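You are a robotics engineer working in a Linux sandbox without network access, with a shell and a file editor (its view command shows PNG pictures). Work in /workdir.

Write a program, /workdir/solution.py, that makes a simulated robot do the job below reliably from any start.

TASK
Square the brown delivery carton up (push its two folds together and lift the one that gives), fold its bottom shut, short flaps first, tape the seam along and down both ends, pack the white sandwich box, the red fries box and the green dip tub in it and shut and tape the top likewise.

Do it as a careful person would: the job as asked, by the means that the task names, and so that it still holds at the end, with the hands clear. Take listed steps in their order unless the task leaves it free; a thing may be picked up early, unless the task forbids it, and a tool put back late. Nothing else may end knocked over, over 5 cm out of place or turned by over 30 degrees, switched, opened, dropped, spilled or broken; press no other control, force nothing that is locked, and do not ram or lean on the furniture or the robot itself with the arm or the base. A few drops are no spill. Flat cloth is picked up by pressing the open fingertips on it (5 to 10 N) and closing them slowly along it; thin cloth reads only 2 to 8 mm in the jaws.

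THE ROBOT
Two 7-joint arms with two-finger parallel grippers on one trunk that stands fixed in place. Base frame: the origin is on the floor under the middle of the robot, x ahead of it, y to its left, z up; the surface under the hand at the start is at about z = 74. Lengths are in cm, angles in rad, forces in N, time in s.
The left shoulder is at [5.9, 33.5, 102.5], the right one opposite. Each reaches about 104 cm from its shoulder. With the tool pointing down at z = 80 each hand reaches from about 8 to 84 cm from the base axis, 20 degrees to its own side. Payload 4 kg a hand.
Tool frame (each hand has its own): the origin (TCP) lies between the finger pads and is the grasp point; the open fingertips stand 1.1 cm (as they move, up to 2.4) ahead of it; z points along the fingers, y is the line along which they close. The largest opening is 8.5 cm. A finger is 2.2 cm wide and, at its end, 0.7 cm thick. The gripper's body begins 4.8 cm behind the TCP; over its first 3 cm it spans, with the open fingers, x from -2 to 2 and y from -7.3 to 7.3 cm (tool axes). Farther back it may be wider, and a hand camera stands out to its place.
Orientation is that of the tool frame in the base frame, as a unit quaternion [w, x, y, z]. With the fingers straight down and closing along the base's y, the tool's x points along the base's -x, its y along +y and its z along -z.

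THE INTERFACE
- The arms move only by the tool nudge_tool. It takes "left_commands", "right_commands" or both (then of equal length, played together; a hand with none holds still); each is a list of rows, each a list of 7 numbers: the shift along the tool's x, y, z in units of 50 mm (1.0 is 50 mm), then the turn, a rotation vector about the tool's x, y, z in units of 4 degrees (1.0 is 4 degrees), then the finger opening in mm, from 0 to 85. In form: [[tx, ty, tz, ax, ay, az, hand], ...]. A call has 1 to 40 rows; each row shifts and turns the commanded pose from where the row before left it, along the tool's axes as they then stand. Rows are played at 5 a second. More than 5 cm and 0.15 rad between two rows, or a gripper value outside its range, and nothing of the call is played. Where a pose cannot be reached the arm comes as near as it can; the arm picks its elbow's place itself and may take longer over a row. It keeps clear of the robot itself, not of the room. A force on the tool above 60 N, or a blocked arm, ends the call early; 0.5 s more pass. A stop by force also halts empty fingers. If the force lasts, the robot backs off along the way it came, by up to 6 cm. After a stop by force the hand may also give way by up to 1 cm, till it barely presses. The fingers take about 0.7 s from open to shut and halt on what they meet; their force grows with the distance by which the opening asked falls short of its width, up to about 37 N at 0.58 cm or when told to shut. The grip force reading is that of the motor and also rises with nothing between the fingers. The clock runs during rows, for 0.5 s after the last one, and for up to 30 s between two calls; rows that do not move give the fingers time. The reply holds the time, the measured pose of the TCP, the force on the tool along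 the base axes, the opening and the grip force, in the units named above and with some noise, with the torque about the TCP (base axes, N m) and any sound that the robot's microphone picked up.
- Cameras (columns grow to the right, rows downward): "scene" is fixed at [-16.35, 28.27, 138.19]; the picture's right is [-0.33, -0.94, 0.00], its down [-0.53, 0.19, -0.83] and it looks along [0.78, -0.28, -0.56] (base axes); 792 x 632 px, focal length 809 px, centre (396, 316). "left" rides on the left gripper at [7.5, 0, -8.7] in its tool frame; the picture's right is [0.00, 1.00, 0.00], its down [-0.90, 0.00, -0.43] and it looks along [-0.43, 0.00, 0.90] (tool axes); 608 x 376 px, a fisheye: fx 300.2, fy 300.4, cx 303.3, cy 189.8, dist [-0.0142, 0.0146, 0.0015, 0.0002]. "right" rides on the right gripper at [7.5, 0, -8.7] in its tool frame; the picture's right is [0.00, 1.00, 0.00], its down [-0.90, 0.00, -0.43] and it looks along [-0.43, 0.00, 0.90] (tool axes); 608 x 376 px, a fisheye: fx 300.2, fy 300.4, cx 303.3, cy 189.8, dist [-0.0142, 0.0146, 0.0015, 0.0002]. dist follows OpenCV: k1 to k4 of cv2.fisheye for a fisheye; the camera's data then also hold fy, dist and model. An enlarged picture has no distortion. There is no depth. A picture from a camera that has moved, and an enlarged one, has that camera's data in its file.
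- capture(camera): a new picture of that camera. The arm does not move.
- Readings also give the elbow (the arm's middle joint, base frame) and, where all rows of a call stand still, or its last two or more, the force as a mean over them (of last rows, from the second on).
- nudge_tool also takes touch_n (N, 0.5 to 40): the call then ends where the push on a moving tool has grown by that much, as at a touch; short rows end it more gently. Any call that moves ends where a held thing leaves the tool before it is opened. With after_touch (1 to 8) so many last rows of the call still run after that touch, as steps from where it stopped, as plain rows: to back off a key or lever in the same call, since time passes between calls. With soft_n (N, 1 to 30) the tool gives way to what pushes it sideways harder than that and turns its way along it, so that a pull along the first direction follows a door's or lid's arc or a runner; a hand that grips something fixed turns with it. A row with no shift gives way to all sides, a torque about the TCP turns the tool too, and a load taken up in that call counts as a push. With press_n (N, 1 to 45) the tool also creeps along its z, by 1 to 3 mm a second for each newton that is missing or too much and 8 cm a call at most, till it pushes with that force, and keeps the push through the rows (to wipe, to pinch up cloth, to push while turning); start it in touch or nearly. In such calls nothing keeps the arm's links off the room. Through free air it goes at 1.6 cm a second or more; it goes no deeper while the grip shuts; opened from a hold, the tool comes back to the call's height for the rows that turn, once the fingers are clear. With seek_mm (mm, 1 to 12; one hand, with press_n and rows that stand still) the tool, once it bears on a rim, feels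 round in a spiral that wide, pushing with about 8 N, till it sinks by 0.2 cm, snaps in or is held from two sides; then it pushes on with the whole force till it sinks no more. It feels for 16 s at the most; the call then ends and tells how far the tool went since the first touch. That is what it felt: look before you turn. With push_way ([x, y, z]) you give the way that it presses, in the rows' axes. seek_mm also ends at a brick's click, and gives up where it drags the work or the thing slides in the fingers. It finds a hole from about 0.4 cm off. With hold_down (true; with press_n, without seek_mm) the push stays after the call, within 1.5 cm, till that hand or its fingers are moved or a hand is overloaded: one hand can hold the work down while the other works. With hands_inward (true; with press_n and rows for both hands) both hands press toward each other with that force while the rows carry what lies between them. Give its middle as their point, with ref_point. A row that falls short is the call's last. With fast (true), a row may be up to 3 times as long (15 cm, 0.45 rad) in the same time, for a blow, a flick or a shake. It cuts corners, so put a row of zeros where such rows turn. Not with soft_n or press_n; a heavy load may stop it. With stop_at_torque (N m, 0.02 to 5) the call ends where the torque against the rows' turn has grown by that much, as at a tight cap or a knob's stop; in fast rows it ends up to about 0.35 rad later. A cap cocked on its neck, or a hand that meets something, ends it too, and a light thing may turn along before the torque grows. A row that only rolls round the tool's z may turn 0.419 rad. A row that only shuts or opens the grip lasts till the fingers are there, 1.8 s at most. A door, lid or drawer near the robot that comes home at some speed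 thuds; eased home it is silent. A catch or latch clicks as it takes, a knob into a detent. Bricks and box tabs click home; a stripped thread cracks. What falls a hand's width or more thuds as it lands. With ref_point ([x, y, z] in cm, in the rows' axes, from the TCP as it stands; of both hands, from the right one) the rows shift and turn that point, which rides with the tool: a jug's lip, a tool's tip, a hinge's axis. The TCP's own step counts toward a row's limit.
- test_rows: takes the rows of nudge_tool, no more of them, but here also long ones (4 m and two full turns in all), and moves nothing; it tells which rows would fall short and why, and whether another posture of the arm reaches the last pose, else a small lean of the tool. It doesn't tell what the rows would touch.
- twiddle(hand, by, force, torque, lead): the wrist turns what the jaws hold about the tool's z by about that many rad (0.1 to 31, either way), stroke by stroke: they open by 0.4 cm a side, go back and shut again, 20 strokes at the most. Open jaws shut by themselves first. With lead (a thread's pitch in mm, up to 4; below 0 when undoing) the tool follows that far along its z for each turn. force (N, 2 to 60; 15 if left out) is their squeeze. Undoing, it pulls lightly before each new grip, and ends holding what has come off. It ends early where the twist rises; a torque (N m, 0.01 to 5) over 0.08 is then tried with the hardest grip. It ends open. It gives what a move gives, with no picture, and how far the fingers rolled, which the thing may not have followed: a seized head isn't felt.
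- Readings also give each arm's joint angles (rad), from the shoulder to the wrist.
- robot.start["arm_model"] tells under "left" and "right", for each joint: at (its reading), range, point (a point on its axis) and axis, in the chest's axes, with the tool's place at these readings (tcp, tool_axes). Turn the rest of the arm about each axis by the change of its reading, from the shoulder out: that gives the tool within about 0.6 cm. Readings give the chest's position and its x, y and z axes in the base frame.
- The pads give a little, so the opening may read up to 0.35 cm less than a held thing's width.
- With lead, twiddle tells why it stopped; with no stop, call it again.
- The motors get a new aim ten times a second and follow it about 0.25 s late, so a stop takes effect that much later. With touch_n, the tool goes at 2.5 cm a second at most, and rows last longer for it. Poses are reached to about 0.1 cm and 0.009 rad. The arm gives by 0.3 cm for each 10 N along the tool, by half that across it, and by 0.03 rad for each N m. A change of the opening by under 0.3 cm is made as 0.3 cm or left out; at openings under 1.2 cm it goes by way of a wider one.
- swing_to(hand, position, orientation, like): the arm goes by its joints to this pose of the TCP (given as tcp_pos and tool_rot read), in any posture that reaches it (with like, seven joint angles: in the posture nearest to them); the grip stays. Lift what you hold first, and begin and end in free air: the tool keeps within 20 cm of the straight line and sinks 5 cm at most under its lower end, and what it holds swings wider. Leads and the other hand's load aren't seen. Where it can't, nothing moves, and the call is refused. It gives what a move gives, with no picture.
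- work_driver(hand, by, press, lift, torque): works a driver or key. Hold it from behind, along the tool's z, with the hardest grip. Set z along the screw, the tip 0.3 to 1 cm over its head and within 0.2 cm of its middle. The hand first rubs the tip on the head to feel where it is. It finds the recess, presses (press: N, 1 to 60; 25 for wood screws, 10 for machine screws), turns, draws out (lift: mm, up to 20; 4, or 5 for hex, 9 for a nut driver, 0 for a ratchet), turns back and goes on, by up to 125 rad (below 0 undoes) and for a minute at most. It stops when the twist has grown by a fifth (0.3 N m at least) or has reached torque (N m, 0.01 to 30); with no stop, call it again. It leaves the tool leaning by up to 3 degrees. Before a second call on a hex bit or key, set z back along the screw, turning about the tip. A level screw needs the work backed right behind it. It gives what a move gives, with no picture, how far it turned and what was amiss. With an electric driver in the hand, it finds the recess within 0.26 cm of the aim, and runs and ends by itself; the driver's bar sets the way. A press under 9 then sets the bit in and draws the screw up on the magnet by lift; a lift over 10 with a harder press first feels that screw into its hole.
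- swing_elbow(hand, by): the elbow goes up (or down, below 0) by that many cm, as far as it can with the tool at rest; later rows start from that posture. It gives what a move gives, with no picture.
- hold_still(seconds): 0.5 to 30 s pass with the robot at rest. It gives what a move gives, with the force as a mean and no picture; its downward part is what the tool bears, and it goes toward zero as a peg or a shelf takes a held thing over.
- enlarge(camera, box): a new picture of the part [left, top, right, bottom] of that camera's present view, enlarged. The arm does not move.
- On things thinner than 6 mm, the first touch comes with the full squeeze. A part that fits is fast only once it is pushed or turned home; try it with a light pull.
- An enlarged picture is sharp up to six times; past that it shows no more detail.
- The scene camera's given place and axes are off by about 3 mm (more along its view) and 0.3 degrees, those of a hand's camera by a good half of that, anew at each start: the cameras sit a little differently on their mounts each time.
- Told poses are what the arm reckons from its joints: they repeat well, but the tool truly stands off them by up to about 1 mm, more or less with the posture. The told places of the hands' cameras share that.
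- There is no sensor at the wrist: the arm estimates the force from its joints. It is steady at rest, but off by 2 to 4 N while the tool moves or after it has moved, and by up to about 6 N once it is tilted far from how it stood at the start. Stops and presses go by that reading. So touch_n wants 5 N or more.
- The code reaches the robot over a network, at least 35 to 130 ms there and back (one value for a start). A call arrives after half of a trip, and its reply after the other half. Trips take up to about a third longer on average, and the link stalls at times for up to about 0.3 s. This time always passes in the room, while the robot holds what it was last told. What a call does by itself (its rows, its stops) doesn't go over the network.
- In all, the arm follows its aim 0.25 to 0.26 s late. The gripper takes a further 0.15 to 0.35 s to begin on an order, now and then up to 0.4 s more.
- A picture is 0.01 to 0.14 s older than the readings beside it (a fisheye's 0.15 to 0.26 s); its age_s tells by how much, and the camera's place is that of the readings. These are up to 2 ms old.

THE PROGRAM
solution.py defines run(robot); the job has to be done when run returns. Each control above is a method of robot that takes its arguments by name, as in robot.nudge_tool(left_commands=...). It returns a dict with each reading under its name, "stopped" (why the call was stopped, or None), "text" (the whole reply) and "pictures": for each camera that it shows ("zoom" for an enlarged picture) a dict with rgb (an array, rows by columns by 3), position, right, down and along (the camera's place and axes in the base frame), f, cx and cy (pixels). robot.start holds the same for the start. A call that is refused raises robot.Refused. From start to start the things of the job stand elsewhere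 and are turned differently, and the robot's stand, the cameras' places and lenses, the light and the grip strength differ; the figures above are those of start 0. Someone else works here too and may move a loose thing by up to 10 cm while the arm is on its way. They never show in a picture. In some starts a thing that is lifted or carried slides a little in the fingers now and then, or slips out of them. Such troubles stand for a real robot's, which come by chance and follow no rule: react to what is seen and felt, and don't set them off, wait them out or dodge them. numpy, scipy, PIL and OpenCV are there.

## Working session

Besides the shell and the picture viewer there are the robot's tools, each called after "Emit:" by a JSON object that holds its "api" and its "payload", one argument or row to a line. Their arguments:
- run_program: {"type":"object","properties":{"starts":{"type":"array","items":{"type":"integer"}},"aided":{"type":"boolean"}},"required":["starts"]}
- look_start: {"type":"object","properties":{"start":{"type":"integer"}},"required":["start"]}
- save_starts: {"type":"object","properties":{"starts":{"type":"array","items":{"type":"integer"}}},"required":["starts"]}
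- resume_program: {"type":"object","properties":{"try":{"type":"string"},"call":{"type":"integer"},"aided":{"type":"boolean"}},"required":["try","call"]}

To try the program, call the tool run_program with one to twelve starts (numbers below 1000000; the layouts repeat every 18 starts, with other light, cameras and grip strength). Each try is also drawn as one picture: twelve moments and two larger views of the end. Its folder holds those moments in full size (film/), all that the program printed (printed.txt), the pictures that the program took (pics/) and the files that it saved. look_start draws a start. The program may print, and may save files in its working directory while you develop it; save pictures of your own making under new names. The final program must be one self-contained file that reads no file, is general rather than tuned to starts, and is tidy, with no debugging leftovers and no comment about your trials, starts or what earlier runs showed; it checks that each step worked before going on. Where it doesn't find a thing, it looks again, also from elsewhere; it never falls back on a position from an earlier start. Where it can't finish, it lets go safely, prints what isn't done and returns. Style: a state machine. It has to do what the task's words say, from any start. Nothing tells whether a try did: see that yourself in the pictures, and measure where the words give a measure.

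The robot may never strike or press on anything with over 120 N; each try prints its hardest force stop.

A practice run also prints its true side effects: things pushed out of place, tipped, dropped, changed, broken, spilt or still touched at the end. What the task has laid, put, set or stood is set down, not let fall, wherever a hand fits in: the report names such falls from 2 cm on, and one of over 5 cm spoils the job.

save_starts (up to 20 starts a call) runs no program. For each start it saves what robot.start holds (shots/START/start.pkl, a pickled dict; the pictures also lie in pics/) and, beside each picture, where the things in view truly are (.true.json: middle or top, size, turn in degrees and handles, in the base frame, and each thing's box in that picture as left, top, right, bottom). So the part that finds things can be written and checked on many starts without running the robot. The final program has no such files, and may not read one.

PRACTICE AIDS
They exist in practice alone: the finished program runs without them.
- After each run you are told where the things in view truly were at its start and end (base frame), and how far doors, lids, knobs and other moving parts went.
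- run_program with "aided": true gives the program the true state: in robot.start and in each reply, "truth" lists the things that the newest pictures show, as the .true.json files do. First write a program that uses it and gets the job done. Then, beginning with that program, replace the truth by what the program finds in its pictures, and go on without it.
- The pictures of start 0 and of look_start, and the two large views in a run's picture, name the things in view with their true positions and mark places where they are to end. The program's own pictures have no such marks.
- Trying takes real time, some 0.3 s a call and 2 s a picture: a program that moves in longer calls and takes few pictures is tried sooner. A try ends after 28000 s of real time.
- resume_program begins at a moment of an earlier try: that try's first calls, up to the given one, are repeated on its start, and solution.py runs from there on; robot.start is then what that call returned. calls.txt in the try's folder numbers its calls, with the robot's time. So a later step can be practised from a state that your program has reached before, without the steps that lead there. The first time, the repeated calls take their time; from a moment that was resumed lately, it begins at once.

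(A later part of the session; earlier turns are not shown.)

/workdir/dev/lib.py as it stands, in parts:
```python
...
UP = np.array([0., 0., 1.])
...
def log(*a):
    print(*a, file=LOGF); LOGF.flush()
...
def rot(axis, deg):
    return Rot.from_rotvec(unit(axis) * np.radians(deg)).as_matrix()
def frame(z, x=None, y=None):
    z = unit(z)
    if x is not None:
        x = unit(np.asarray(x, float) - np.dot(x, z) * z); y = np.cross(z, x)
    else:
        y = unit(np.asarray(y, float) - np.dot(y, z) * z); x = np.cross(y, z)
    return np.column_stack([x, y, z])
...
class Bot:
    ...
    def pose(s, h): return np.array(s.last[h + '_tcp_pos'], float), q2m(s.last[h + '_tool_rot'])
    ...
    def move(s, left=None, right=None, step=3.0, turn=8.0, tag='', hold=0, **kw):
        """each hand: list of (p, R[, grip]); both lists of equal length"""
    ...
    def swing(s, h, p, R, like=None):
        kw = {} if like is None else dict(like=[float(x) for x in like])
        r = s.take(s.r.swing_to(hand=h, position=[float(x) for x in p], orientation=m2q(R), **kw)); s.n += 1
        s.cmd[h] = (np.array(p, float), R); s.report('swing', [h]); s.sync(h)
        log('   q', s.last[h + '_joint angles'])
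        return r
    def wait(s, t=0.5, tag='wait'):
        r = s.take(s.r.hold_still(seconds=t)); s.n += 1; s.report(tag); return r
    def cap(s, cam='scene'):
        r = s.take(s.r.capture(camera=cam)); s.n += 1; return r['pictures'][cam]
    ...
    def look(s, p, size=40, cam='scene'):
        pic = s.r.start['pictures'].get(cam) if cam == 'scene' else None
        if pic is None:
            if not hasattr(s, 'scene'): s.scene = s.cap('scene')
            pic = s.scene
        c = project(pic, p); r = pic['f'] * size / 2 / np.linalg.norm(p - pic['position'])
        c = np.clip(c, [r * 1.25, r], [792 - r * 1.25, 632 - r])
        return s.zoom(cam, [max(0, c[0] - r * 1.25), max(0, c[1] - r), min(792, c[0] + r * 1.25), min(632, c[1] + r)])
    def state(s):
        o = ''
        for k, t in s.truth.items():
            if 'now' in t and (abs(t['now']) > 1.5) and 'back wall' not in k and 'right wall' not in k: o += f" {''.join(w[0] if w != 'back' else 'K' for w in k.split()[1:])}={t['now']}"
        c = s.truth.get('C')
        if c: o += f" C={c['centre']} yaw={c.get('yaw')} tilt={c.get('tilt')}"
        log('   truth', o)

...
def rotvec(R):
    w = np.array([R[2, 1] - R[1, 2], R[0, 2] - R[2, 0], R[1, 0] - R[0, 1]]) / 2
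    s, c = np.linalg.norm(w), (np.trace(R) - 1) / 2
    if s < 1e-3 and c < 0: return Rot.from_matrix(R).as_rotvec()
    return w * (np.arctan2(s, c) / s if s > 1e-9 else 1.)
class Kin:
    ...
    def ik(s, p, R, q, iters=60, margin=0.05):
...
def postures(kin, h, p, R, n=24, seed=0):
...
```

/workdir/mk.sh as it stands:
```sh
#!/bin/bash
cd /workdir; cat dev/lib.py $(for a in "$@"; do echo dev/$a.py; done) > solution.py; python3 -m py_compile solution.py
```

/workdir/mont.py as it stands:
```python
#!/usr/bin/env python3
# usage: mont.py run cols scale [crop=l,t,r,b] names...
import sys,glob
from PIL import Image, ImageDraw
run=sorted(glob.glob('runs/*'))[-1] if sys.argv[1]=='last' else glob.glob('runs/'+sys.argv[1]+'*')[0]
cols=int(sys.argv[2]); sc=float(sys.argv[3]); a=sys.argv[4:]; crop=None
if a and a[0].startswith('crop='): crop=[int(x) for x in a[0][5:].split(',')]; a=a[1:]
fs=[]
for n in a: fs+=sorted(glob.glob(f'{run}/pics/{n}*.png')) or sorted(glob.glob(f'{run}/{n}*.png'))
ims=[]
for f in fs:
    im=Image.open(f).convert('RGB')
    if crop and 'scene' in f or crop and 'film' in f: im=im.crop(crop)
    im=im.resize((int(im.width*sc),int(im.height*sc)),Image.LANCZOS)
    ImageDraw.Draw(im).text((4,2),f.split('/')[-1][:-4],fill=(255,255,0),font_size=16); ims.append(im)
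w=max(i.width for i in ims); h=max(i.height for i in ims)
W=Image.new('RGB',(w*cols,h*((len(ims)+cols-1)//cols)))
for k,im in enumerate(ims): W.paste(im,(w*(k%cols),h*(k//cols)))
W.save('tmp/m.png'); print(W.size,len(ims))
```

View /workdir/tmp/m.png

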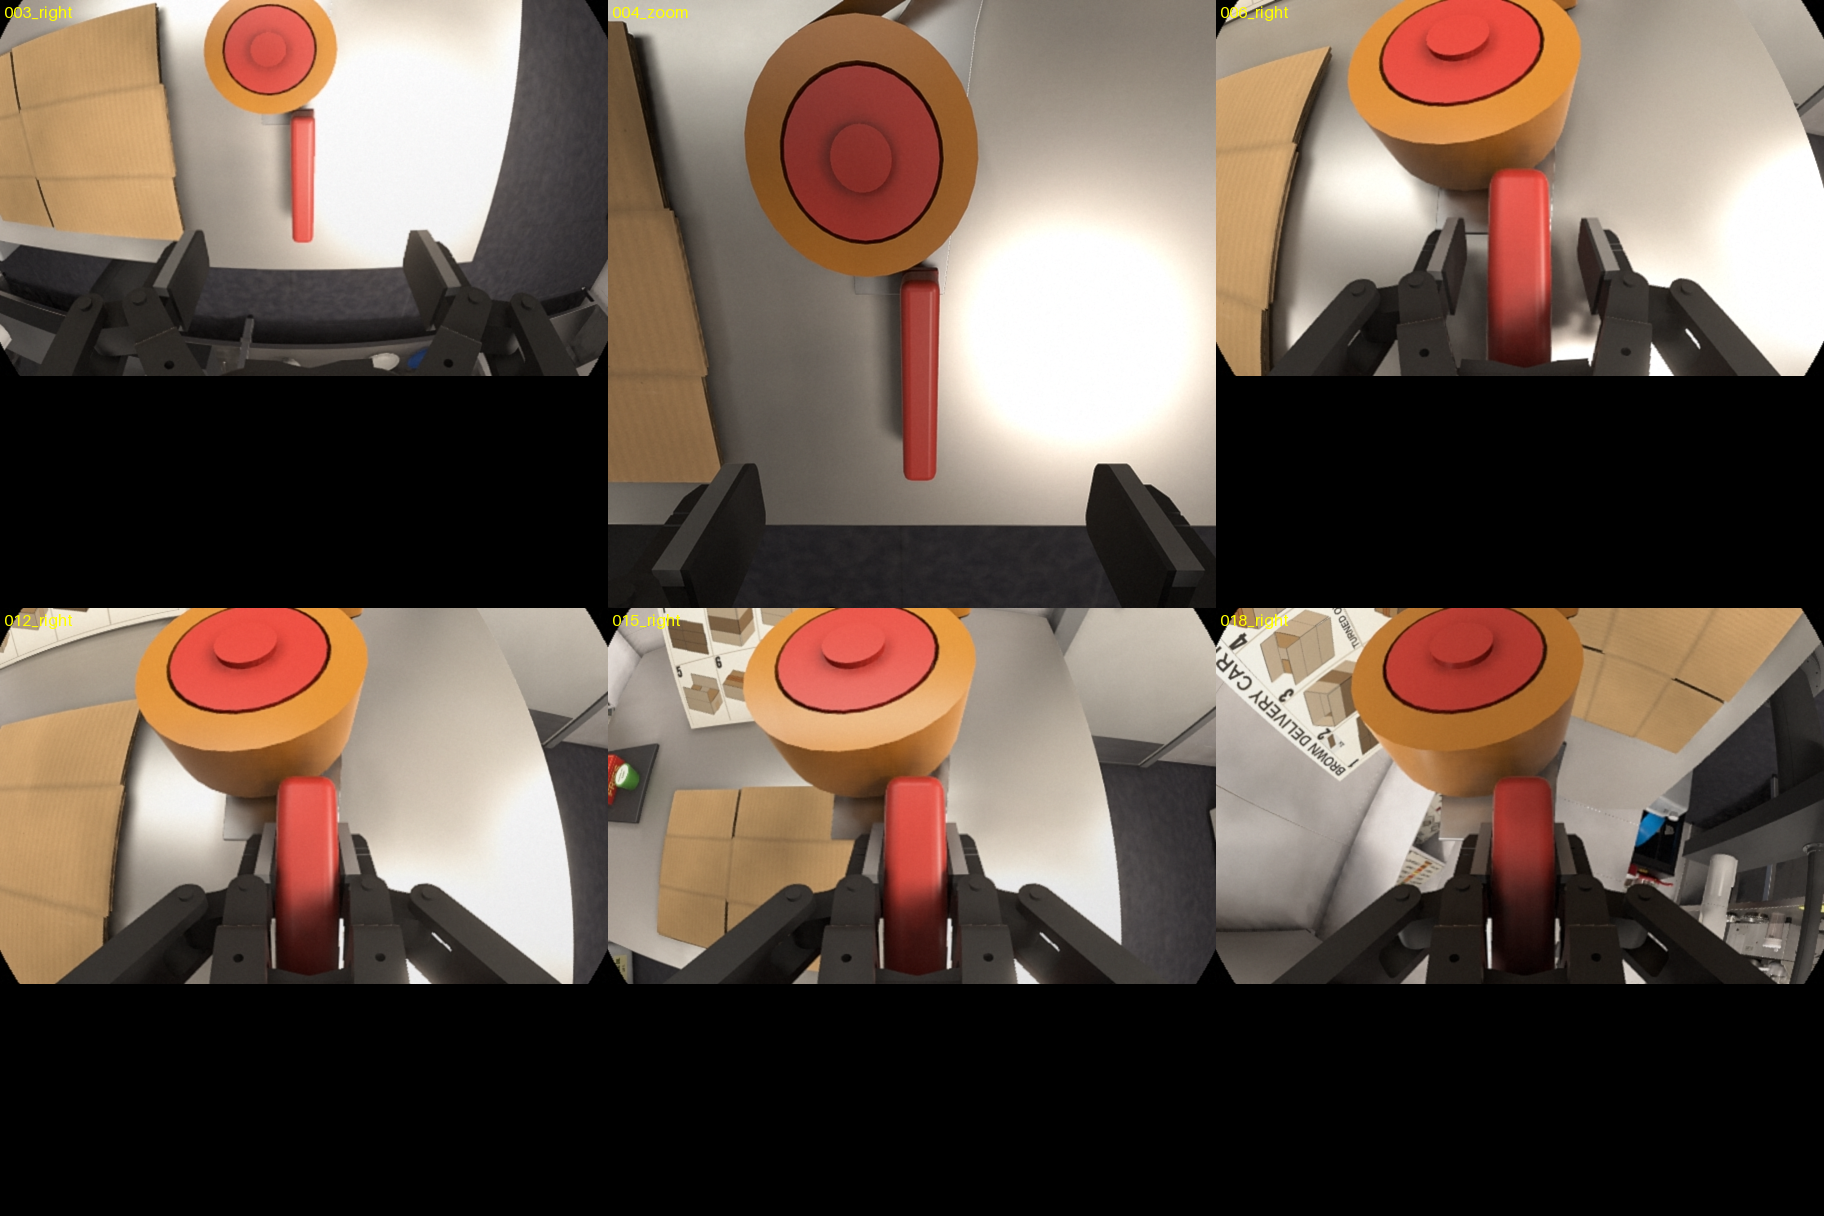

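```bash
cd /workdir; cat > dev/exp3.py <<'EOF'
def run(robot):
    b = Bot(robot)
    O = np.array([63.5, -22.5, 74.]); u = np.array([0, -1., 0]); v = np.cross(UP, u)
    b.org = O; b.basis = np.column_stack([u, v, UP]); b.grip['right'] = 0
    P = lambda x, y, z: O + x * u + y * v + z * UP
    t = np.radians(45)
    Rt = frame([np.sin(t), 0, -np.cos(t)], x=[np.cos(t), 0, np.sin(t)])
    grip = np.array([-9.5, -2.8, 0]); roller = np.array([10.5, -6, 0])
    def T(p, d, lean):
        zg = np.cross(-UP, -d); G = rot(zg, lean) @ np.column_stack([-UP, -d, zg])
        if (G[:, 0] @ d) * lean > 0: G = rot(zg, -lean) @ np.column_stack([-UP, -d, zg])
        return (p + G @ (grip - roller), G @ Rt)
    d = -v
    Rl = frame([.35, -.6, -.7], x=UP)
    b.swing('left', P(6, 0, 15), Rl)
    b.move(left=(P(9, 0, 6), Rl, 0)); b.move(left=(P(9, 0, 2), Rl, 0), step=.3, touch_n=6)
    b.move(left=(b.cmd['left'][0] - .4 * UP, Rl, 0), step=.3)
    b.move(right=T(P(18, 9, 5), d, 20), step=2); b.cap('left')
    b.move(right=T(P(18, 9, 1), d, 20), step=.4, touch_n=6)
    z = (b.pose('right')[0] - T(P(18, 9, 0), d, 20)[0])[2] - .3; log('z', z)
    for y in (9, 8, 6, 3, 0, -4):
        b.move(right=T(P(18, y, z), d, 20), step=.5, hold=2)
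        if y in (9, 3, -4): b.cap('left')
    b.look(P(18, 0, 2), 30)
    b.move(right=T(P(18, -6, z + 3), d, 20), step=.5, hold=3); b.cap('left')
    b.move(right=T(P(18, -8, z + 8), d, 20), step=.5, hold=3); b.look(P(18, 0, 2), 30); b.cap('left')
    for l in (0, -20, -35, -50):
        b.move(right=T(P(18, -8 + (l - 20) * .03, z + 8), d, l), step=.7, hold=3); b.cap('left')
    b.look(P(18, 0, 2), 30); b.cap('right')
    b.move(right=T(P(18, -15, z + 12), d, -30), step=1, hold=3); b.look(P(18, 0, 2), 30); b.cap('left'); b.state()
EOF
./mk.sh exp3
```

```text
(no output)
```

Emit:
{"api": "resume_program", "payload": {
  "try": "005_start14",
  "call": 13,
  "aided": true
}}

```text
start 14: the program ran to its end; ended at 74 s after 36 calls; force stops 0; side effects: order gun is still touched; picture: runs/006_start14/film.png
truly, at the start (base frame, cm): brown delivery carton middle [63.5, -22.5, 74.2], turned -90.0 degrees; white sandwich box middle [79.0, 22.5, 77.3], turned 2.0 degrees; brown delivery carton inside top [59.0, -22.5, 82.8], turned -90.0 degrees; red fries box middle [79.0, 13.0, 77.2], turned -3.0 degrees; green dip tub middle [79.0, 4.0, 77.1], turned 0.0 degrees; brown delivery carton back bottom flap middle [54.1, -39.5, 75.2], turned to 0.0 degrees (shut 90.0, open 0.0); brown delivery carton back wall middle [63.5, -39.5, 75.2], turned to 178.0 degrees (shut 90.0, open 0.0); brown delivery carton front bottom flap middle [54.1, -22.5, 74.2], turned to 0.0 degrees (shut 90.0, open 0.0); brown delivery carton back top flap middle [72.9, -39.5, 75.2], turned to 0.0 degrees (shut 90.0, open 0.0); brown delivery carton left bottom flap middle [54.5, -19.0, 74.9], turned to 0.0 degrees (shut 90.0, open 0.0); brown delivery carton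 left wall middle [63.5, -19.0, 74.9], turned to 2.0 degrees (shut 90.0, open 0.0); brown delivery carton front top flap middle [72.9, -22.5, 74.2], turned to 0.0 degrees (shut 90.0, open 0.0); brown delivery carton left top flap middle [72.5, -19.0, 74.9], turned to 0.0 degrees (shut 90.0, open 0.0); red tape gun middle [67.5, -64.0, 76.9], turned 0.0 degrees; black order board middle [79.0, 13.5, 74.6], turned 0.0 degrees
truly, at the end (base frame, cm): brown delivery carton middle [63.5, -22.5, 74.2], turned -90.0 degrees; white sandwich box middle [79.0, 22.5, 77.3], turned 2.0 degrees; red fries box middle [79.0, 13.0, 77.2], turned -3.0 degrees; green dip tub middle [79.0, 4.0, 77.1], turned 0.0 degrees; red tape gun middle [52.7, -40.1, 98.4], turned 3.0 degrees; brown delivery carton back wall middle [63.5, -39.5, 75.2], turned to 178.0 degrees (shut 90.0, open 0.0); brown delivery carton back top flap middle [72.9, -39.5, 75.1], turned to 0.3 degrees (shut 90.0, open 0.0); brown delivery carton back bottom flap middle [54.1, -39.5, 75.2], turned to 0.0 degrees (shut 90.0, open 0.0); brown delivery carton left wall middle [63.5, -19.0, 74.9], turned to 2.0 degrees (shut 90.0, open 0.0); brown delivery carton front top flap middle [72.9, -22.5, 74.2], turned to 0.0 degrees (shut 90.0, open 0.0); brown delivery carton front bottom flap middle [54.1, -22.5, 74.2], turned to 0.0 degrees (shut 90.0, open 0.0); brown delivery carton left top flap middle [72.5, -19.0, 74.9], turned to 0.0 degrees (shut 90.0, open 0.0); brown delivery carton left bottom flap middle [54.5, -19.0, 74.9], turned to 0.0 degrees (shut 90.0, open 0.0); carton leaflet middle [100.5, -31.0, 87.3], turned -90.0 degrees
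truly, parts that move: brown delivery carton back bottom flap turns from 90 (shut) to 0 (open) degrees: 0 at the start, 0 to 0 on the way, 0 at the end; brown delivery carton back wall turns from 90 (shut) to 0 (open) degrees: 178 at the start, 178 to 178 on the way, 178 at the end; brown delivery carton front bottom flap turns from 90 (shut) to 0 (open) degrees: 0 at the start, 0 to 0 on the way, 0 at the end; brown delivery carton back top flap turns from 90 (shut) to 0 (open) degrees: 0 at the start, 0 to 0.4 on the way, 0.3 at the end; brown delivery carton left bottom flap turns from 90 (shut) to 0 (open) degrees: 0 at the start, 0 to 0 on the way, 0 at the end; brown delivery carton left wall turns from 90 (shut) to 0 (open) degrees: 2 at the start, 2 to 2 on the way, 2 at the end; brown delivery carton front top flap turns from 90 (shut) to 0 (open) degrees: 0 at the start, 0 to 0 on the way, 0 at the end; brown delivery carton left top flap turns from 90 (shut) to 0 (open) degrees: 0 at the start, 0 to 0 on the way, 0 at the end
```

```bash
cd /workdir; for d in $(ls -d runs/* | tail -1); do echo $d; cut -c1-230 $d/log.txt; ls $d/pics | grep png | tr '\n' ' '; done
```

```text
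runs/006_start14
[1] swing |l p(6.0 -0.1 15.0) e(0.0 -0.1 0.0) a0 F(1.1 -0.3 -1.3) M(0.08 0.11 0.17) w8.53
   q [0.89, 1.002, 0.344, 1.075, -1.066, 0.508, 1.035]
[2]  |l p(8.9 0.1 6.1) e(-0.1 0.1 0.1) a0 F(0.4 1.1 0.7) M(-0.36 0.17 0.03) w0.0
[3]  |l p(8.9 0.1 3.9) e(-0.1 0.1 1.9) a0 F(1.3 0.8 0.5) M(-0.21 0.12 0.12) w0.0 STOP  row 11 (left hand): the force on the tool changed by as muc
[4]  |l p(8.9 0.1 3.9) e(0.1 -0.0 0.4) a1 F(-0.4 1.1 3.2) M(-0.20 -0.01 0.14) w0.0
[5]  |r p(18.0 5.1 24.9) e(0.0 -0.1 -0.0) a0 F(0.8 -0.7 -2.7) M(-0.04 0.08 -0.06) w2.21
[7]  |r p(18.0 5.1 22.2) e(0.0 -0.1 1.3) a0 F(0.1 -1.5 -1.7) M(0.15 0.17 -0.10) w2.21 STOP  row 9 (right hand): the force on the tool changed by as muc
z 1.9616831256397063
[8]  |r p(18.1 5.3 22.1) e(0.1 0.1 0.2) a0 F(0.3 -2.3 3.9) M(0.31 -0.02 -0.21) w2.21
[10]  |r p(18.1 4.3 22.1) e(0.1 0.1 0.2) a1 F(0.6 -0.1 3.2) M(0.57 0.31 -0.21) w2.21
[11]  |r p(18.0 2.2 22.1) e(0.0 0.1 0.3) a1 F(0.8 -0.3 3.8) M(0.56 0.30 -0.17) w2.21
[12]  |r p(18.0 -0.7 22.1) e(0.0 0.1 0.3) a1 F(0.2 1.6 3.1) M(0.48 0.27 -0.02) w2.21
[14]  |r p(18.0 -3.7 22.1) e(0.0 0.1 0.2) a1 F(0.0 1.2 4.2) M(0.45 0.26 0.00) w2.21
[15]  |r p(18.1 -7.7 22.1) e(0.1 0.1 0.3) a1 F(0.1 0.7 5.1) M(0.55 0.19 -0.01) w2.21
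[19]  |r p(18.0 -9.8 24.8) e(0.0 0.0 -0.0) a0 F(0.1 -0.7 -4.8) M(0.14 0.24 -0.13) w2.21
[21]  |r p(18.0 -11.8 29.9) e(0.0 -0.0 0.0) a0 F(1.1 -0.5 -3.8) M(-0.02 0.32 -0.02) w2.21
[24]  |r p(18.0 -5.4 30.0) e(0.0 -0.0 0.0) a0 F(0.9 -1.4 -4.2) M(0.23 0.23 -0.17) w2.21
[26]  |r p(18.0 -0.7 28.0) e(-0.0 -1.3 0.3) a5 F(1.3 -1.1 -3.3) M(0.33 0.26 -0.24) w2.21
   + ['right hand out of reach, approached as far as the arm can: row 9 (row 9: joint 6 at its end (1 is at the shoulder); short by 0.7 cm and 0.035 rad)']
[28]  |r p(18.2 -0.2 27.8) e(0.2 -4.7 3.3) a19 F(-0.4 -0.4 -3.3) M(0.36 0.03 -0.11) w2.21
   + ['right hand out of reach, approached as far as the arm can: row 2 (row 2: joint 6 at its end (1 is at the shoulder); short by 0.7 cm and 0.052 rad)']
[30]  |r p(18.4 0.2 27.4) e(0.4 -7.1 7.0) a33 F(0.1 -0.7 -2.7) M(0.22 -0.06 -0.17) w2.21
   + ['right hand out of reach, approached as far as the arm can: row 2 (row 2: joint 6 at its end (1 is at the shoulder); short by 0.7 cm and 0.052 rad)']
[34]  |r p(17.6 -12.9 30.1) e(-0.4 -10.7 0.4) a33 F(0.0 -0.8 -4.1) M(0.22 0.28 -0.18) w2.21
   truth  lw=2.0 C=[63.5, -22.5, 74.2] yaw=-90.0 tilt=0
026_left.png 030_left.png 035_left.png 038_left.png 040_scene.png 041_zoom.png 043_left.png 046_zoom.png 047_left.png 049_left.png 052_left.png 054_left.png 056_left.png 057_zoom.png 058_right.png 061_zoom.png 062_left.png 
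```

```bash
cd /workdir; ./mont.py last 3 0.8 026 030 035 038 041 043 046 047 061
```

```text
(1899, 1515) 9
```

View /workdir/tmp/m.png

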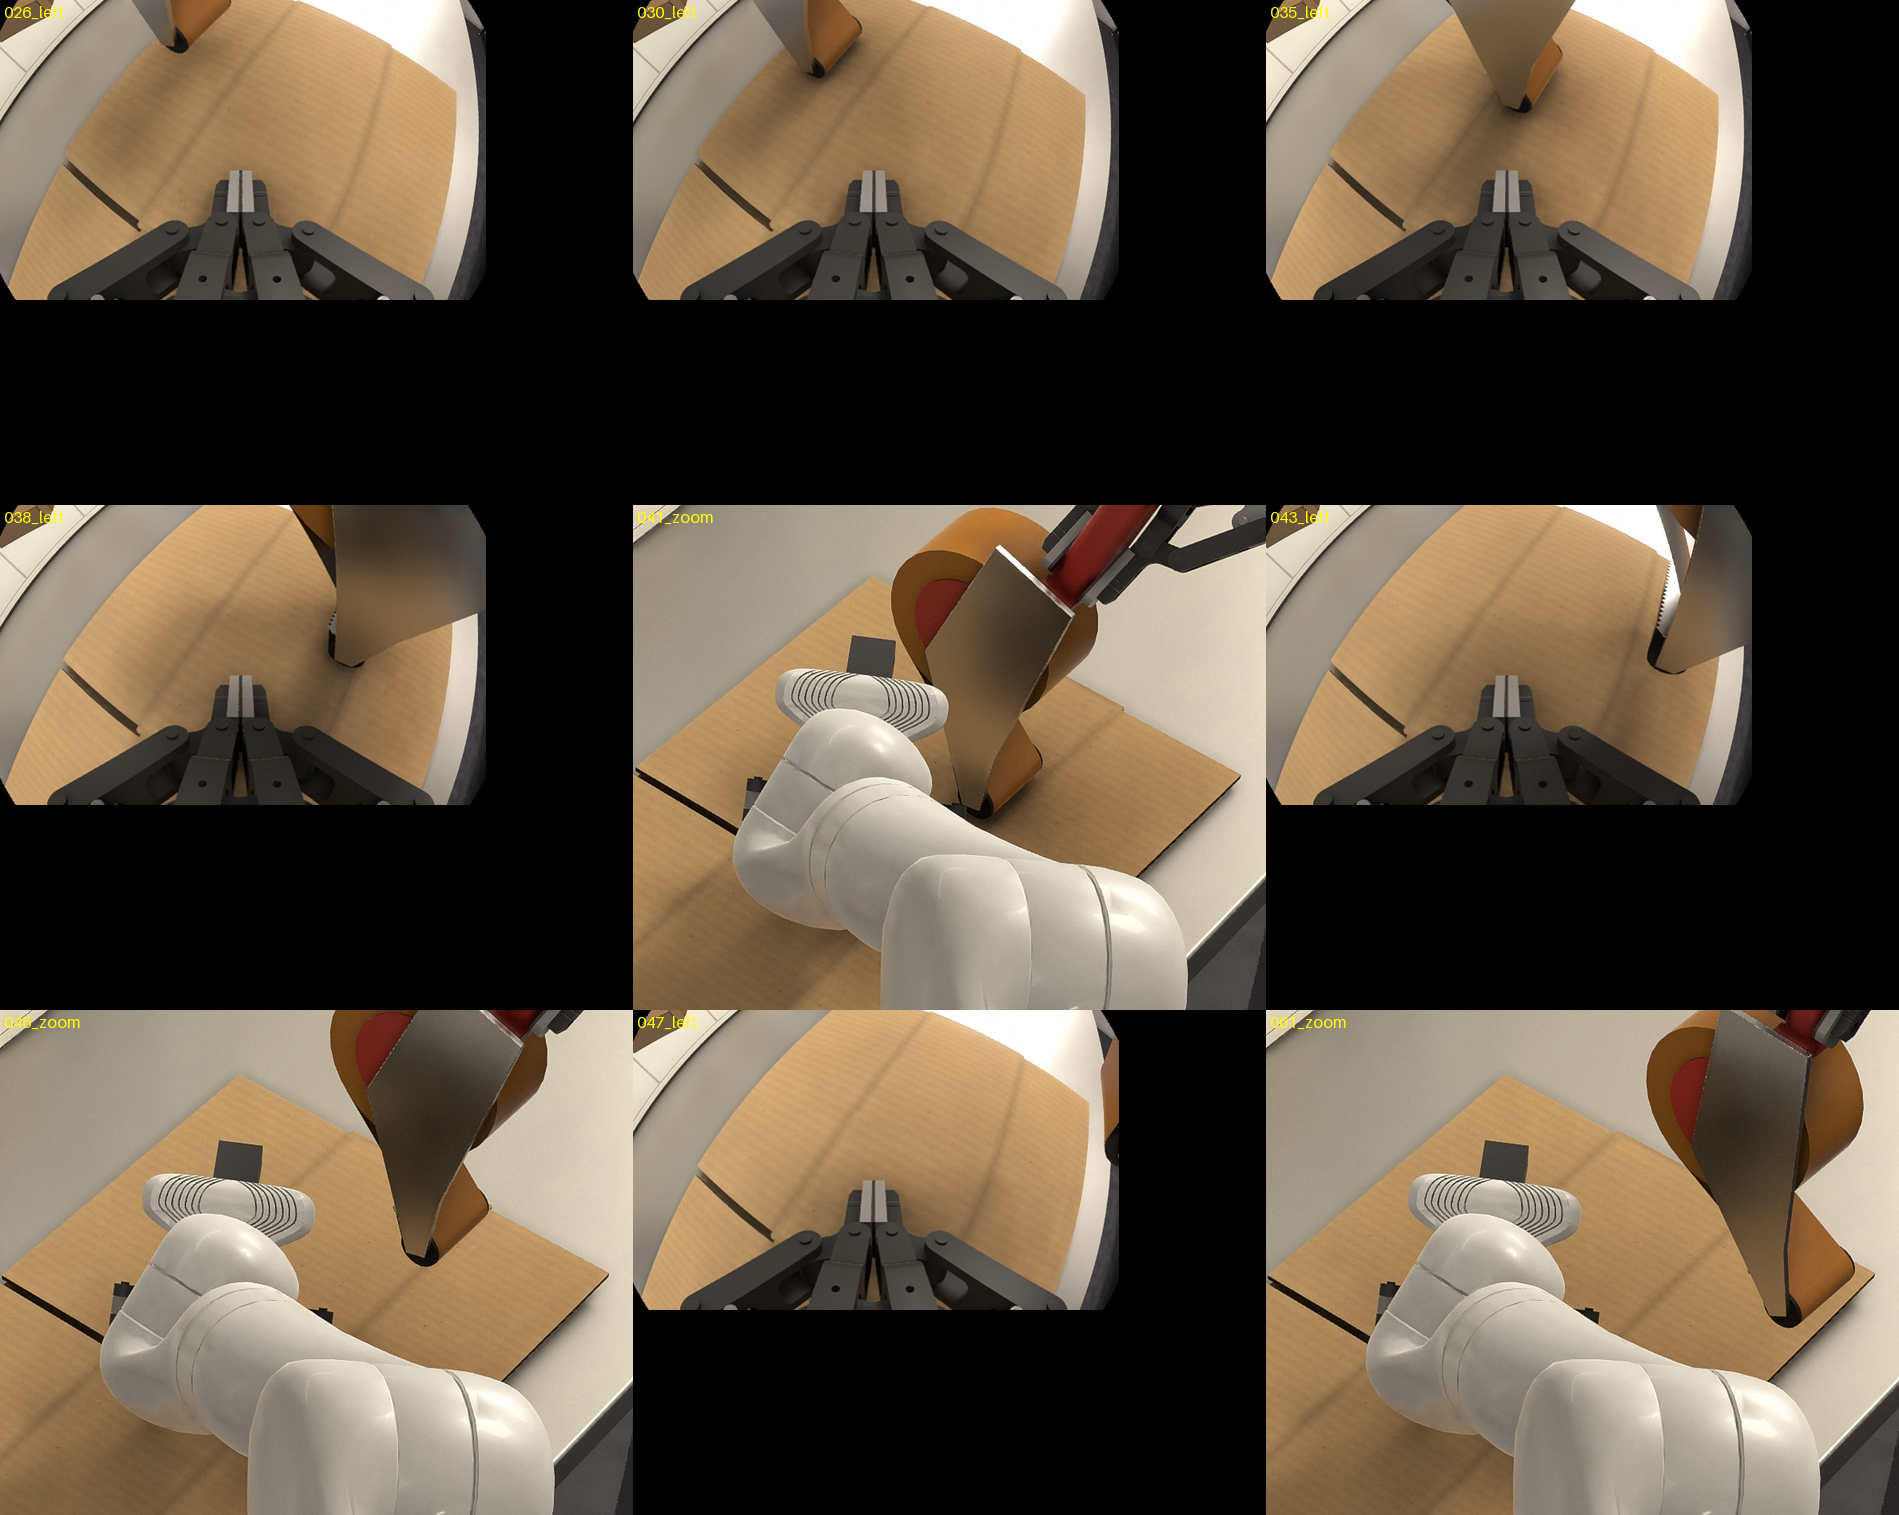

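```bash
cd /workdir; cat > dev/exp4.py <<'EOF'
def run(robot):
    b = Bot(robot)
    O = np.array([58.5, -17.5, 74.]); u = np.array([0, -1., 0]); v = np.cross(UP, u)
    b.org = O; b.basis = np.column_stack([u, v, UP]); b.grip['right'] = b.grip['left'] = 60
    P = lambda x, y, z: O + x * u + y * v + z * UP
    def Rr(x, z, t):
        R = rot(v, t) @ frame(-UP, x=u); return (P(x, 0, z) - 1.87 * R[:, 2] + 1.1 * R[:, 0], R, 60)
    def arc(t, x0=14.8):
        th = np.radians(t); return Rr(x0 + 17 * np.cos(th) - .2, .4 + 16 * np.sin(th), 15)
    for t in (100, 90, 80, 70, 60, 50):
        b.move(right=arc(t), step=1); b.state()
    b.wait(3); b.state()
    b.move(right=[arc(t) for t in (60, 70, 80, 90, 100, 110, 120)], step=1); b.state()
    b.wait(15); b.state()
    b.move(right=[arc(t) for t in (110, 100, 90, 80)], step=1); b.state()
    for t in (70, 60, 50):
        b.move(right=arc(t), step=1); b.state()
    b.cap()
EOF
./mk.sh exp4
```

```text
(no output)
```

Emit:
{"api": "resume_program", "payload": {
  "try": "005_start12",
  "call": 18,
  "aided": true
}}

```text
start 12: the program ran to its end; ended at 86 s after 14 calls; force stops 0; side effects: order carton left is still touched; picture: runs/007_start12/film.png
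truly, at the start (base frame, cm): brown delivery carton middle [58.5, -17.5, 74.2], turned -90.0 degrees; white sandwich box middle [61.9, 16.9, 77.3], turned 70.0 degrees; brown delivery carton inside top [54.0, -17.5, 82.8], turned -90.0 degrees; red fries box middle [70.8, 13.4, 77.2], turned 65.0 degrees; green dip tub middle [79.1, 10.1, 77.1], turned 68.0 degrees; brown delivery carton back bottom flap middle [49.1, -34.5, 75.2], turned to 0.0 degrees (shut 90.0, open 0.0); brown delivery carton right bottom flap middle [49.5, -38.0, 74.5], turned to -0.0 degrees (shut 90.0, open 0.0); brown delivery carton back wall middle [58.5, -34.5, 75.2], turned to 178.0 degrees (shut 90.0, open 0.0); brown delivery carton front bottom flap middle [49.1, -17.5, 74.2], turned to 0.0 degrees (shut 90.0, open 0.0); brown delivery carton right wall middle [58.5, -38.0, 74.5], turned to 2.0 degrees (shut 90.0, open 0.0); brown delivery carton left bottom flap middle [49.5, -14.0, 74.9], turned to 0.0 degrees (shut 90.0, open 0.0); black order board middle [70.3, 13.6, 74.6], turned 68.0 degrees; brown delivery carton left wall middle [58.5, -14.0, 74.9], turned to 2.0 degrees (shut 90.0, open 0.0); brown delivery carton back top flap middle [67.9, -34.5, 75.2], turned to 0.0 degrees (shut 90.0, open 0.0); brown delivery carton right top flap middle [67.5, -38.0, 74.5], turned to -0.0 degrees (shut 90.0, open 0.0); brown delivery carton front top flap middle [67.9, -17.5, 74.2], turned to 0.0 degrees (shut 90.0, open 0.0)
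truly, at the end (base frame, cm): brown delivery carton middle [58.7, -17.7, 74.2], turned -90.0 degrees; white sandwich box middle [61.9, 16.9, 77.3], turned 70.0 degrees; brown delivery carton inside top [54.3, -17.7, 82.8], turned -90.0 degrees; red fries box middle [70.8, 13.4, 77.2], turned 65.0 degrees; green dip tub middle [79.1, 10.1, 77.1], turned 68.0 degrees; brown delivery carton left wall middle [58.7, -11.1, 81.0], turned to 49.5 degrees (shut 90.0, open 0.0); brown delivery carton right wall middle [58.7, -35.4, 80.7], turned to 49.5 degrees (shut 90.0, open 0.0); brown delivery carton left bottom flap middle [49.7, -11.1, 81.0], turned to 0.0 degrees (shut 90.0, open 0.0); brown delivery carton left top flap middle [67.7, -11.1, 81.0], turned to 0.0 degrees (shut 90.0, open 0.0); brown delivery carton right bottom flap middle [49.7, -35.4, 80.7], turned to -0.0 degrees (shut 90.0, open 0.0); brown delivery carton right top flap middle [67.7, -35.4, 80.7], turned to -0.0 degrees (shut 90.0, open 0.0); brown delivery carton back wall middle [58.7, -28.8, 87.5], turned to 130.5 degrees (shut 90.0, open 0.0); brown delivery carton front bottom flap middle [49.3, -17.7, 74.2], turned to 0.1 degrees (shut 90.0, open 0.0); brown delivery carton front top flap middle [68.1, -17.8, 74.2], turned to 0.1 degrees (shut 90.0, open 0.0); brown delivery carton back bottom flap middle [49.3, -28.7, 87.5], turned to 0.0 degrees (shut 90.0, open 0.0); brown delivery carton back top flap middle [68.1, -28.8, 87.5], turned to 0.0 degrees (shut 90.0, open 0.0)
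truly, parts that move: brown delivery carton back bottom flap turns from 90 (shut) to 0 (open) degrees: 0 at the start, 0 to 0 on the way, 0 at the end; brown delivery carton right bottom flap turns from 90 (shut) to 0 (open) degrees: -0 at the start, -0 to -0 on the way, -0 at the end; brown delivery carton back wall turns from 90 (shut) to 0 (open) degrees: 178 at the start, 45 to 178 on the way, 130.5 at the end; brown delivery carton front bottom flap turns from 90 (shut) to 0 (open) degrees: 0 at the start, 0 to 0.1 on the way, 0.1 at the end; brown delivery carton right wall turns from 90 (shut) to 0 (open) degrees: 2 at the start, 2 to 135 on the way, 49.5 at the end; brown delivery carton left bottom flap turns from 90 (shut) to 0 (open) degrees: 0 at the start, 0 to 0 on the way, 0 at the end; brown delivery carton left wall turns from 90 (shut) to 0 (open) degrees: 2 at the start, 2 to 135 on the way, 49.5 at the end; brown delivery carton back top flap turns from 90 (shut) to 0 (open) degrees: 0 at the start, 0 to 0 on the way, 0 at the end
```

```bash
cd /workdir; for d in $(ls -d runs/* | tail -1); do echo $d; cut -c1-130 $d/log.txt; ls $d/pics | grep png | tr '\n' ' '; done
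```

```text
runs/007_start12
[1]  |r p(12.1 0.0 18.4) e(-1.1 0.0 0.7) a1 F(-3.0 -2.7 12.5) M(-0.11 -0.03 -0.24) w6.16
   truth  lw=109.8 C=[58.5, -20.4, 75.2] yaw=-90.0 tilt=5
[2]  |r p(15.1 0.1 18.8) e(-1.0 0.1 0.9) a1 F(-0.2 -6.5 14.4) M(0.42 0.25 -0.26) w6.24
   truth  lw=94.4 C=[58.5, -20.3, 74.2] yaw=-90.0 tilt=0
[3]  |r p(18.4 0.1 18.7) e(-0.7 0.1 1.0) a1 F(1.2 -6.3 17.2) M(0.02 -0.12 -0.21) w6.19
   truth  lw=83.4 C=[58.5, -20.3, 74.2] yaw=-90.0 tilt=0
[4]  |r p(21.5 0.2 17.9) e(-0.4 0.2 1.0) a1 F(5.1 -5.7 18.0) M(-0.02 0.06 -0.03) w6.19
   truth  lw=72.5 C=[58.5, -20.3, 74.2] yaw=-90.0 tilt=0
[5]  |r p(23.8 0.1 15.6) e(-0.8 0.1 -0.2) a1 F(-1.7 -3.6 2.2) M(0.57 -0.36 -0.26) w5.96 STOP  row 3 (right hand): the held thing l
   truth  lw=54.4 C=[58.7, -17.8, 74.2] yaw=-90.0 tilt=0
[6]  |r p(27.1 0.0 14.2) e(0.0 0.0 0.0) a0 F(-1.2 -2.4 0.9) M(0.25 -0.32 -0.32) w5.96
   truth  lw=54.2 C=[58.7, -17.8, 74.2] yaw=-90.0 tilt=0
[7] wait |l p(-13.6 0.1 2.2) e(-0.0 0.0 -0.0) a0 F(1.1 -0.8 0.5) M(0.10 0.27 0.21) w6.05 |r p(27.1 0.0 14.2) e(0.0 0.0 0.0) a0 F(-
   truth  lw=54.2 C=[58.7, -17.8, 74.2] yaw=-90.0 tilt=0
[8]  |r p(7.7 -0.0 15.8) e(0.0 -0.0 0.0) a0 F(-2.1 -3.9 0.8) M(0.48 -0.38 -0.33) w5.96
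   truth  lw=49.6 C=[58.7, -17.7, 74.2] yaw=-90.0 tilt=0
[9] wait |l p(-13.6 0.1 2.2) e(-0.0 0.0 0.0) a0 F(0.6 -0.8 0.6) M(0.10 0.23 0.23) w6.05 |r p(7.7 0.0 15.8) e(0.0 0.0 0.0) a0 F(-2.
   truth  lw=49.5 C=[58.7, -17.7, 74.2] yaw=-90.0 tilt=0
[10]  |r p(19.1 0.0 17.7) e(0.0 0.0 0.0) a0 F(-0.3 -2.8 0.6) M(0.20 -0.08 -0.27) w5.96
   truth  lw=49.5 C=[58.7, -17.7, 74.2] yaw=-90.0 tilt=0
[11]  |r p(22.0 0.0 17.0) e(0.0 0.0 0.0) a0 F(-1.4 -4.4 0.5) M(0.54 -0.36 -0.29) w5.96
   truth  lw=49.5 C=[58.7, -17.7, 74.2] yaw=-90.0 tilt=0
[12]  |r p(24.7 0.0 15.8) e(0.0 0.0 0.0) a0 F(-0.1 -4.2 2.3) M(0.56 -0.15 -0.28) w5.96
   truth  lw=49.5 C=[58.7, -17.7, 74.2] yaw=-90.0 tilt=0
[13]  |r p(27.1 -0.0 14.1) e(-0.0 -0.0 -0.0) a0 F(-0.5 -2.3 1.3) M(0.20 -0.16 -0.06) w5.96
   truth  lw=49.5 C=[58.7, -17.7, 74.2] yaw=-90.0 tilt=0
043_scene.png 
```

```bash
cd /workdir
cat >> dev/lib.py <<'EOF'

def kins():
    import pickle
    st = pickle.load(open('/workdir/shots/0/start.pkl', 'rb'))
    return {h: Kin(st, h) for h in ('left', 'right')}
KIN = kins()
def follow(kin, q, poses):
    """track poses from q with a pull toward the joints' middles; returns worst error, least room, last q"""
    worst = 0; room = 9
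    mid = np.array([0, .7, 0, 1.4, 0, 0, 0])
    for p, R in poses:
        for _ in range(2):
            span = (kin.lim[:, 1] - kin.lim[:, 0]) / 2
            x = (q - kin.lim.mean(1)) / span
            q, e = kin.ik(p, R, q - .15 * x ** 5 * span, iters=12)
        worst = max(worst, e); room = min(room, np.minimum(q - kin.lim[:, 0], kin.lim[:, 1] - q).min())
    return worst, room, q
def dense(way, step=4., turn=10.):
    out = [way[0][:2]]
    for w in way[1:]:
        p0, R0 = out[-1]; rv = rotvec(R0.T @ w[1])
        k = int(max(1, np.ceil(np.linalg.norm(w[0] - p0) / step), np.ceil(np.degrees(np.linalg.norm(rv)) / turn)))
        out += [(p0 + (w[0] - p0) * j / k, R0 @ Rot.from_rotvec(rv * j / k).as_matrix()) for j in range(1, k + 1)]
    return out
def best_posture(h, way, near=None, n=16):
    kin = KIN[h]; way = dense(way); best = None
    for sc, q, el in postures(kin, h, *way[0], n=n):
        if q[1] < 0 or el[2] < 100: continue
        e, room, q1 = follow(kin, q, way)
        side = el[1] * (1 if h == 'left' else -1)
        score = min(room, .45) - 20 * e + .002 * min(side, 45) - (0 if near is None else .02 * np.abs(q - near).sum())
        if best is None or score > best[0]: best = (score, q, e, room, q1)
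    return best
def tip_pose(R, corner, push, L=2.3, half=(1.1, .7)):
    """TCP such that the closed fingertips' lowest leading corner lies at corner"""
    cs = np.array([R @ [sx * half[0], sy * half[1], L] for sx in (1, -1) for sy in (1, -1)])
    c = cs[np.argmax(cs @ (push - .05 * UP))]
    return corner - c
EOF
cat > dev/exp5.py <<'EOF'
def go(b, h, way):
    s = best_posture(h, way, np.array(b.last[h + '_joint angles'])); log('plan', h, s)
    b.swing(h, *way[0][:2], like=s[1])
def run(robot):
    b = Bot(robot)
    c = b.truth['C']; O = np.array(c['centre']); O[2] = 74.
    a = np.radians(c['yaw']); u = np.array([np.cos(a), np.sin(a), 0]); v = np.cross(UP, u)
    b.org = O; b.basis = np.column_stack([u, v, UP])
    P = lambda x, y, z: O + x * u + y * v + z * UP
    famA = c['yaw'] > -70
    def L(x, z, t):
        R = rot(u, 25) @ rot(v, -t) @ frame(-UP, x=v); return (tip_pose(R, P(x, 0, z), u), R, 0)
    def Rr(x, z, t):
        R = rot(u, 45 if famA else 25) @ rot(v, t) @ frame(-UP, x=v); return (tip_pose(R, P(x, 0, z), -u), R, 0)
    t0 = -3 if famA else 10
    ths = list(range(15, 91, 5))
    sh = lambda t: 3 * np.clip((t - 25) / 65, 0, 1)
    pre = lambda t: np.interp(t, [15, 30, 50, 90], [1.2, .9, .3, .0])
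    lw = [L(-12 + sh(t) + .2, np.interp(t, [40, 90], [.45, .9]), np.interp(t, [15, 40, 90], [14, 16, 32])) for t in ths]
    rw = [Rr(12 + sh(t) + 17 * np.cos(np.radians(t)) - pre(t), .35 + 17 * np.sin(np.radians(t)), np.interp(t, [15, 90], [t0, 28])) for t in ths]
    go(b, 'left', [L(-13, 18, 12), L(-13, .4, 12)] + lw); go(b, 'right', [Rr(30, 14, t0), Rr(30, .9, t0)] + rw)
    b.move(left=[L(-13, 3, 12), L(-13, .42, 12)], right=[Rr(30, 3, t0), Rr(30, .9, t0)], step=2)
    b.move(left=L(-11.8, .42, 12), right=Rr(28.4, .9, t0), step=.3); b.state()
    b.move(left=lw[:2], right=rw[:2], step=.5); b.state()
    b.move(left=lw[2:5], right=rw[2:5], step=.8); b.state()
    b.move(left=lw[5:11], right=rw[5:11], step=.8); b.state()
    b.move(left=lw[11:], right=rw[11:], step=.8); b.state(); b.cap()
    for d in (2, 5, 9):
        b.move(right=(rw[-1][0] + d * u + .5 * UP, None), step=1); b.state()
    b.wait(2); b.state(); b.cap()
EOF
./mk.sh exp5
```

```text
(no output)
```

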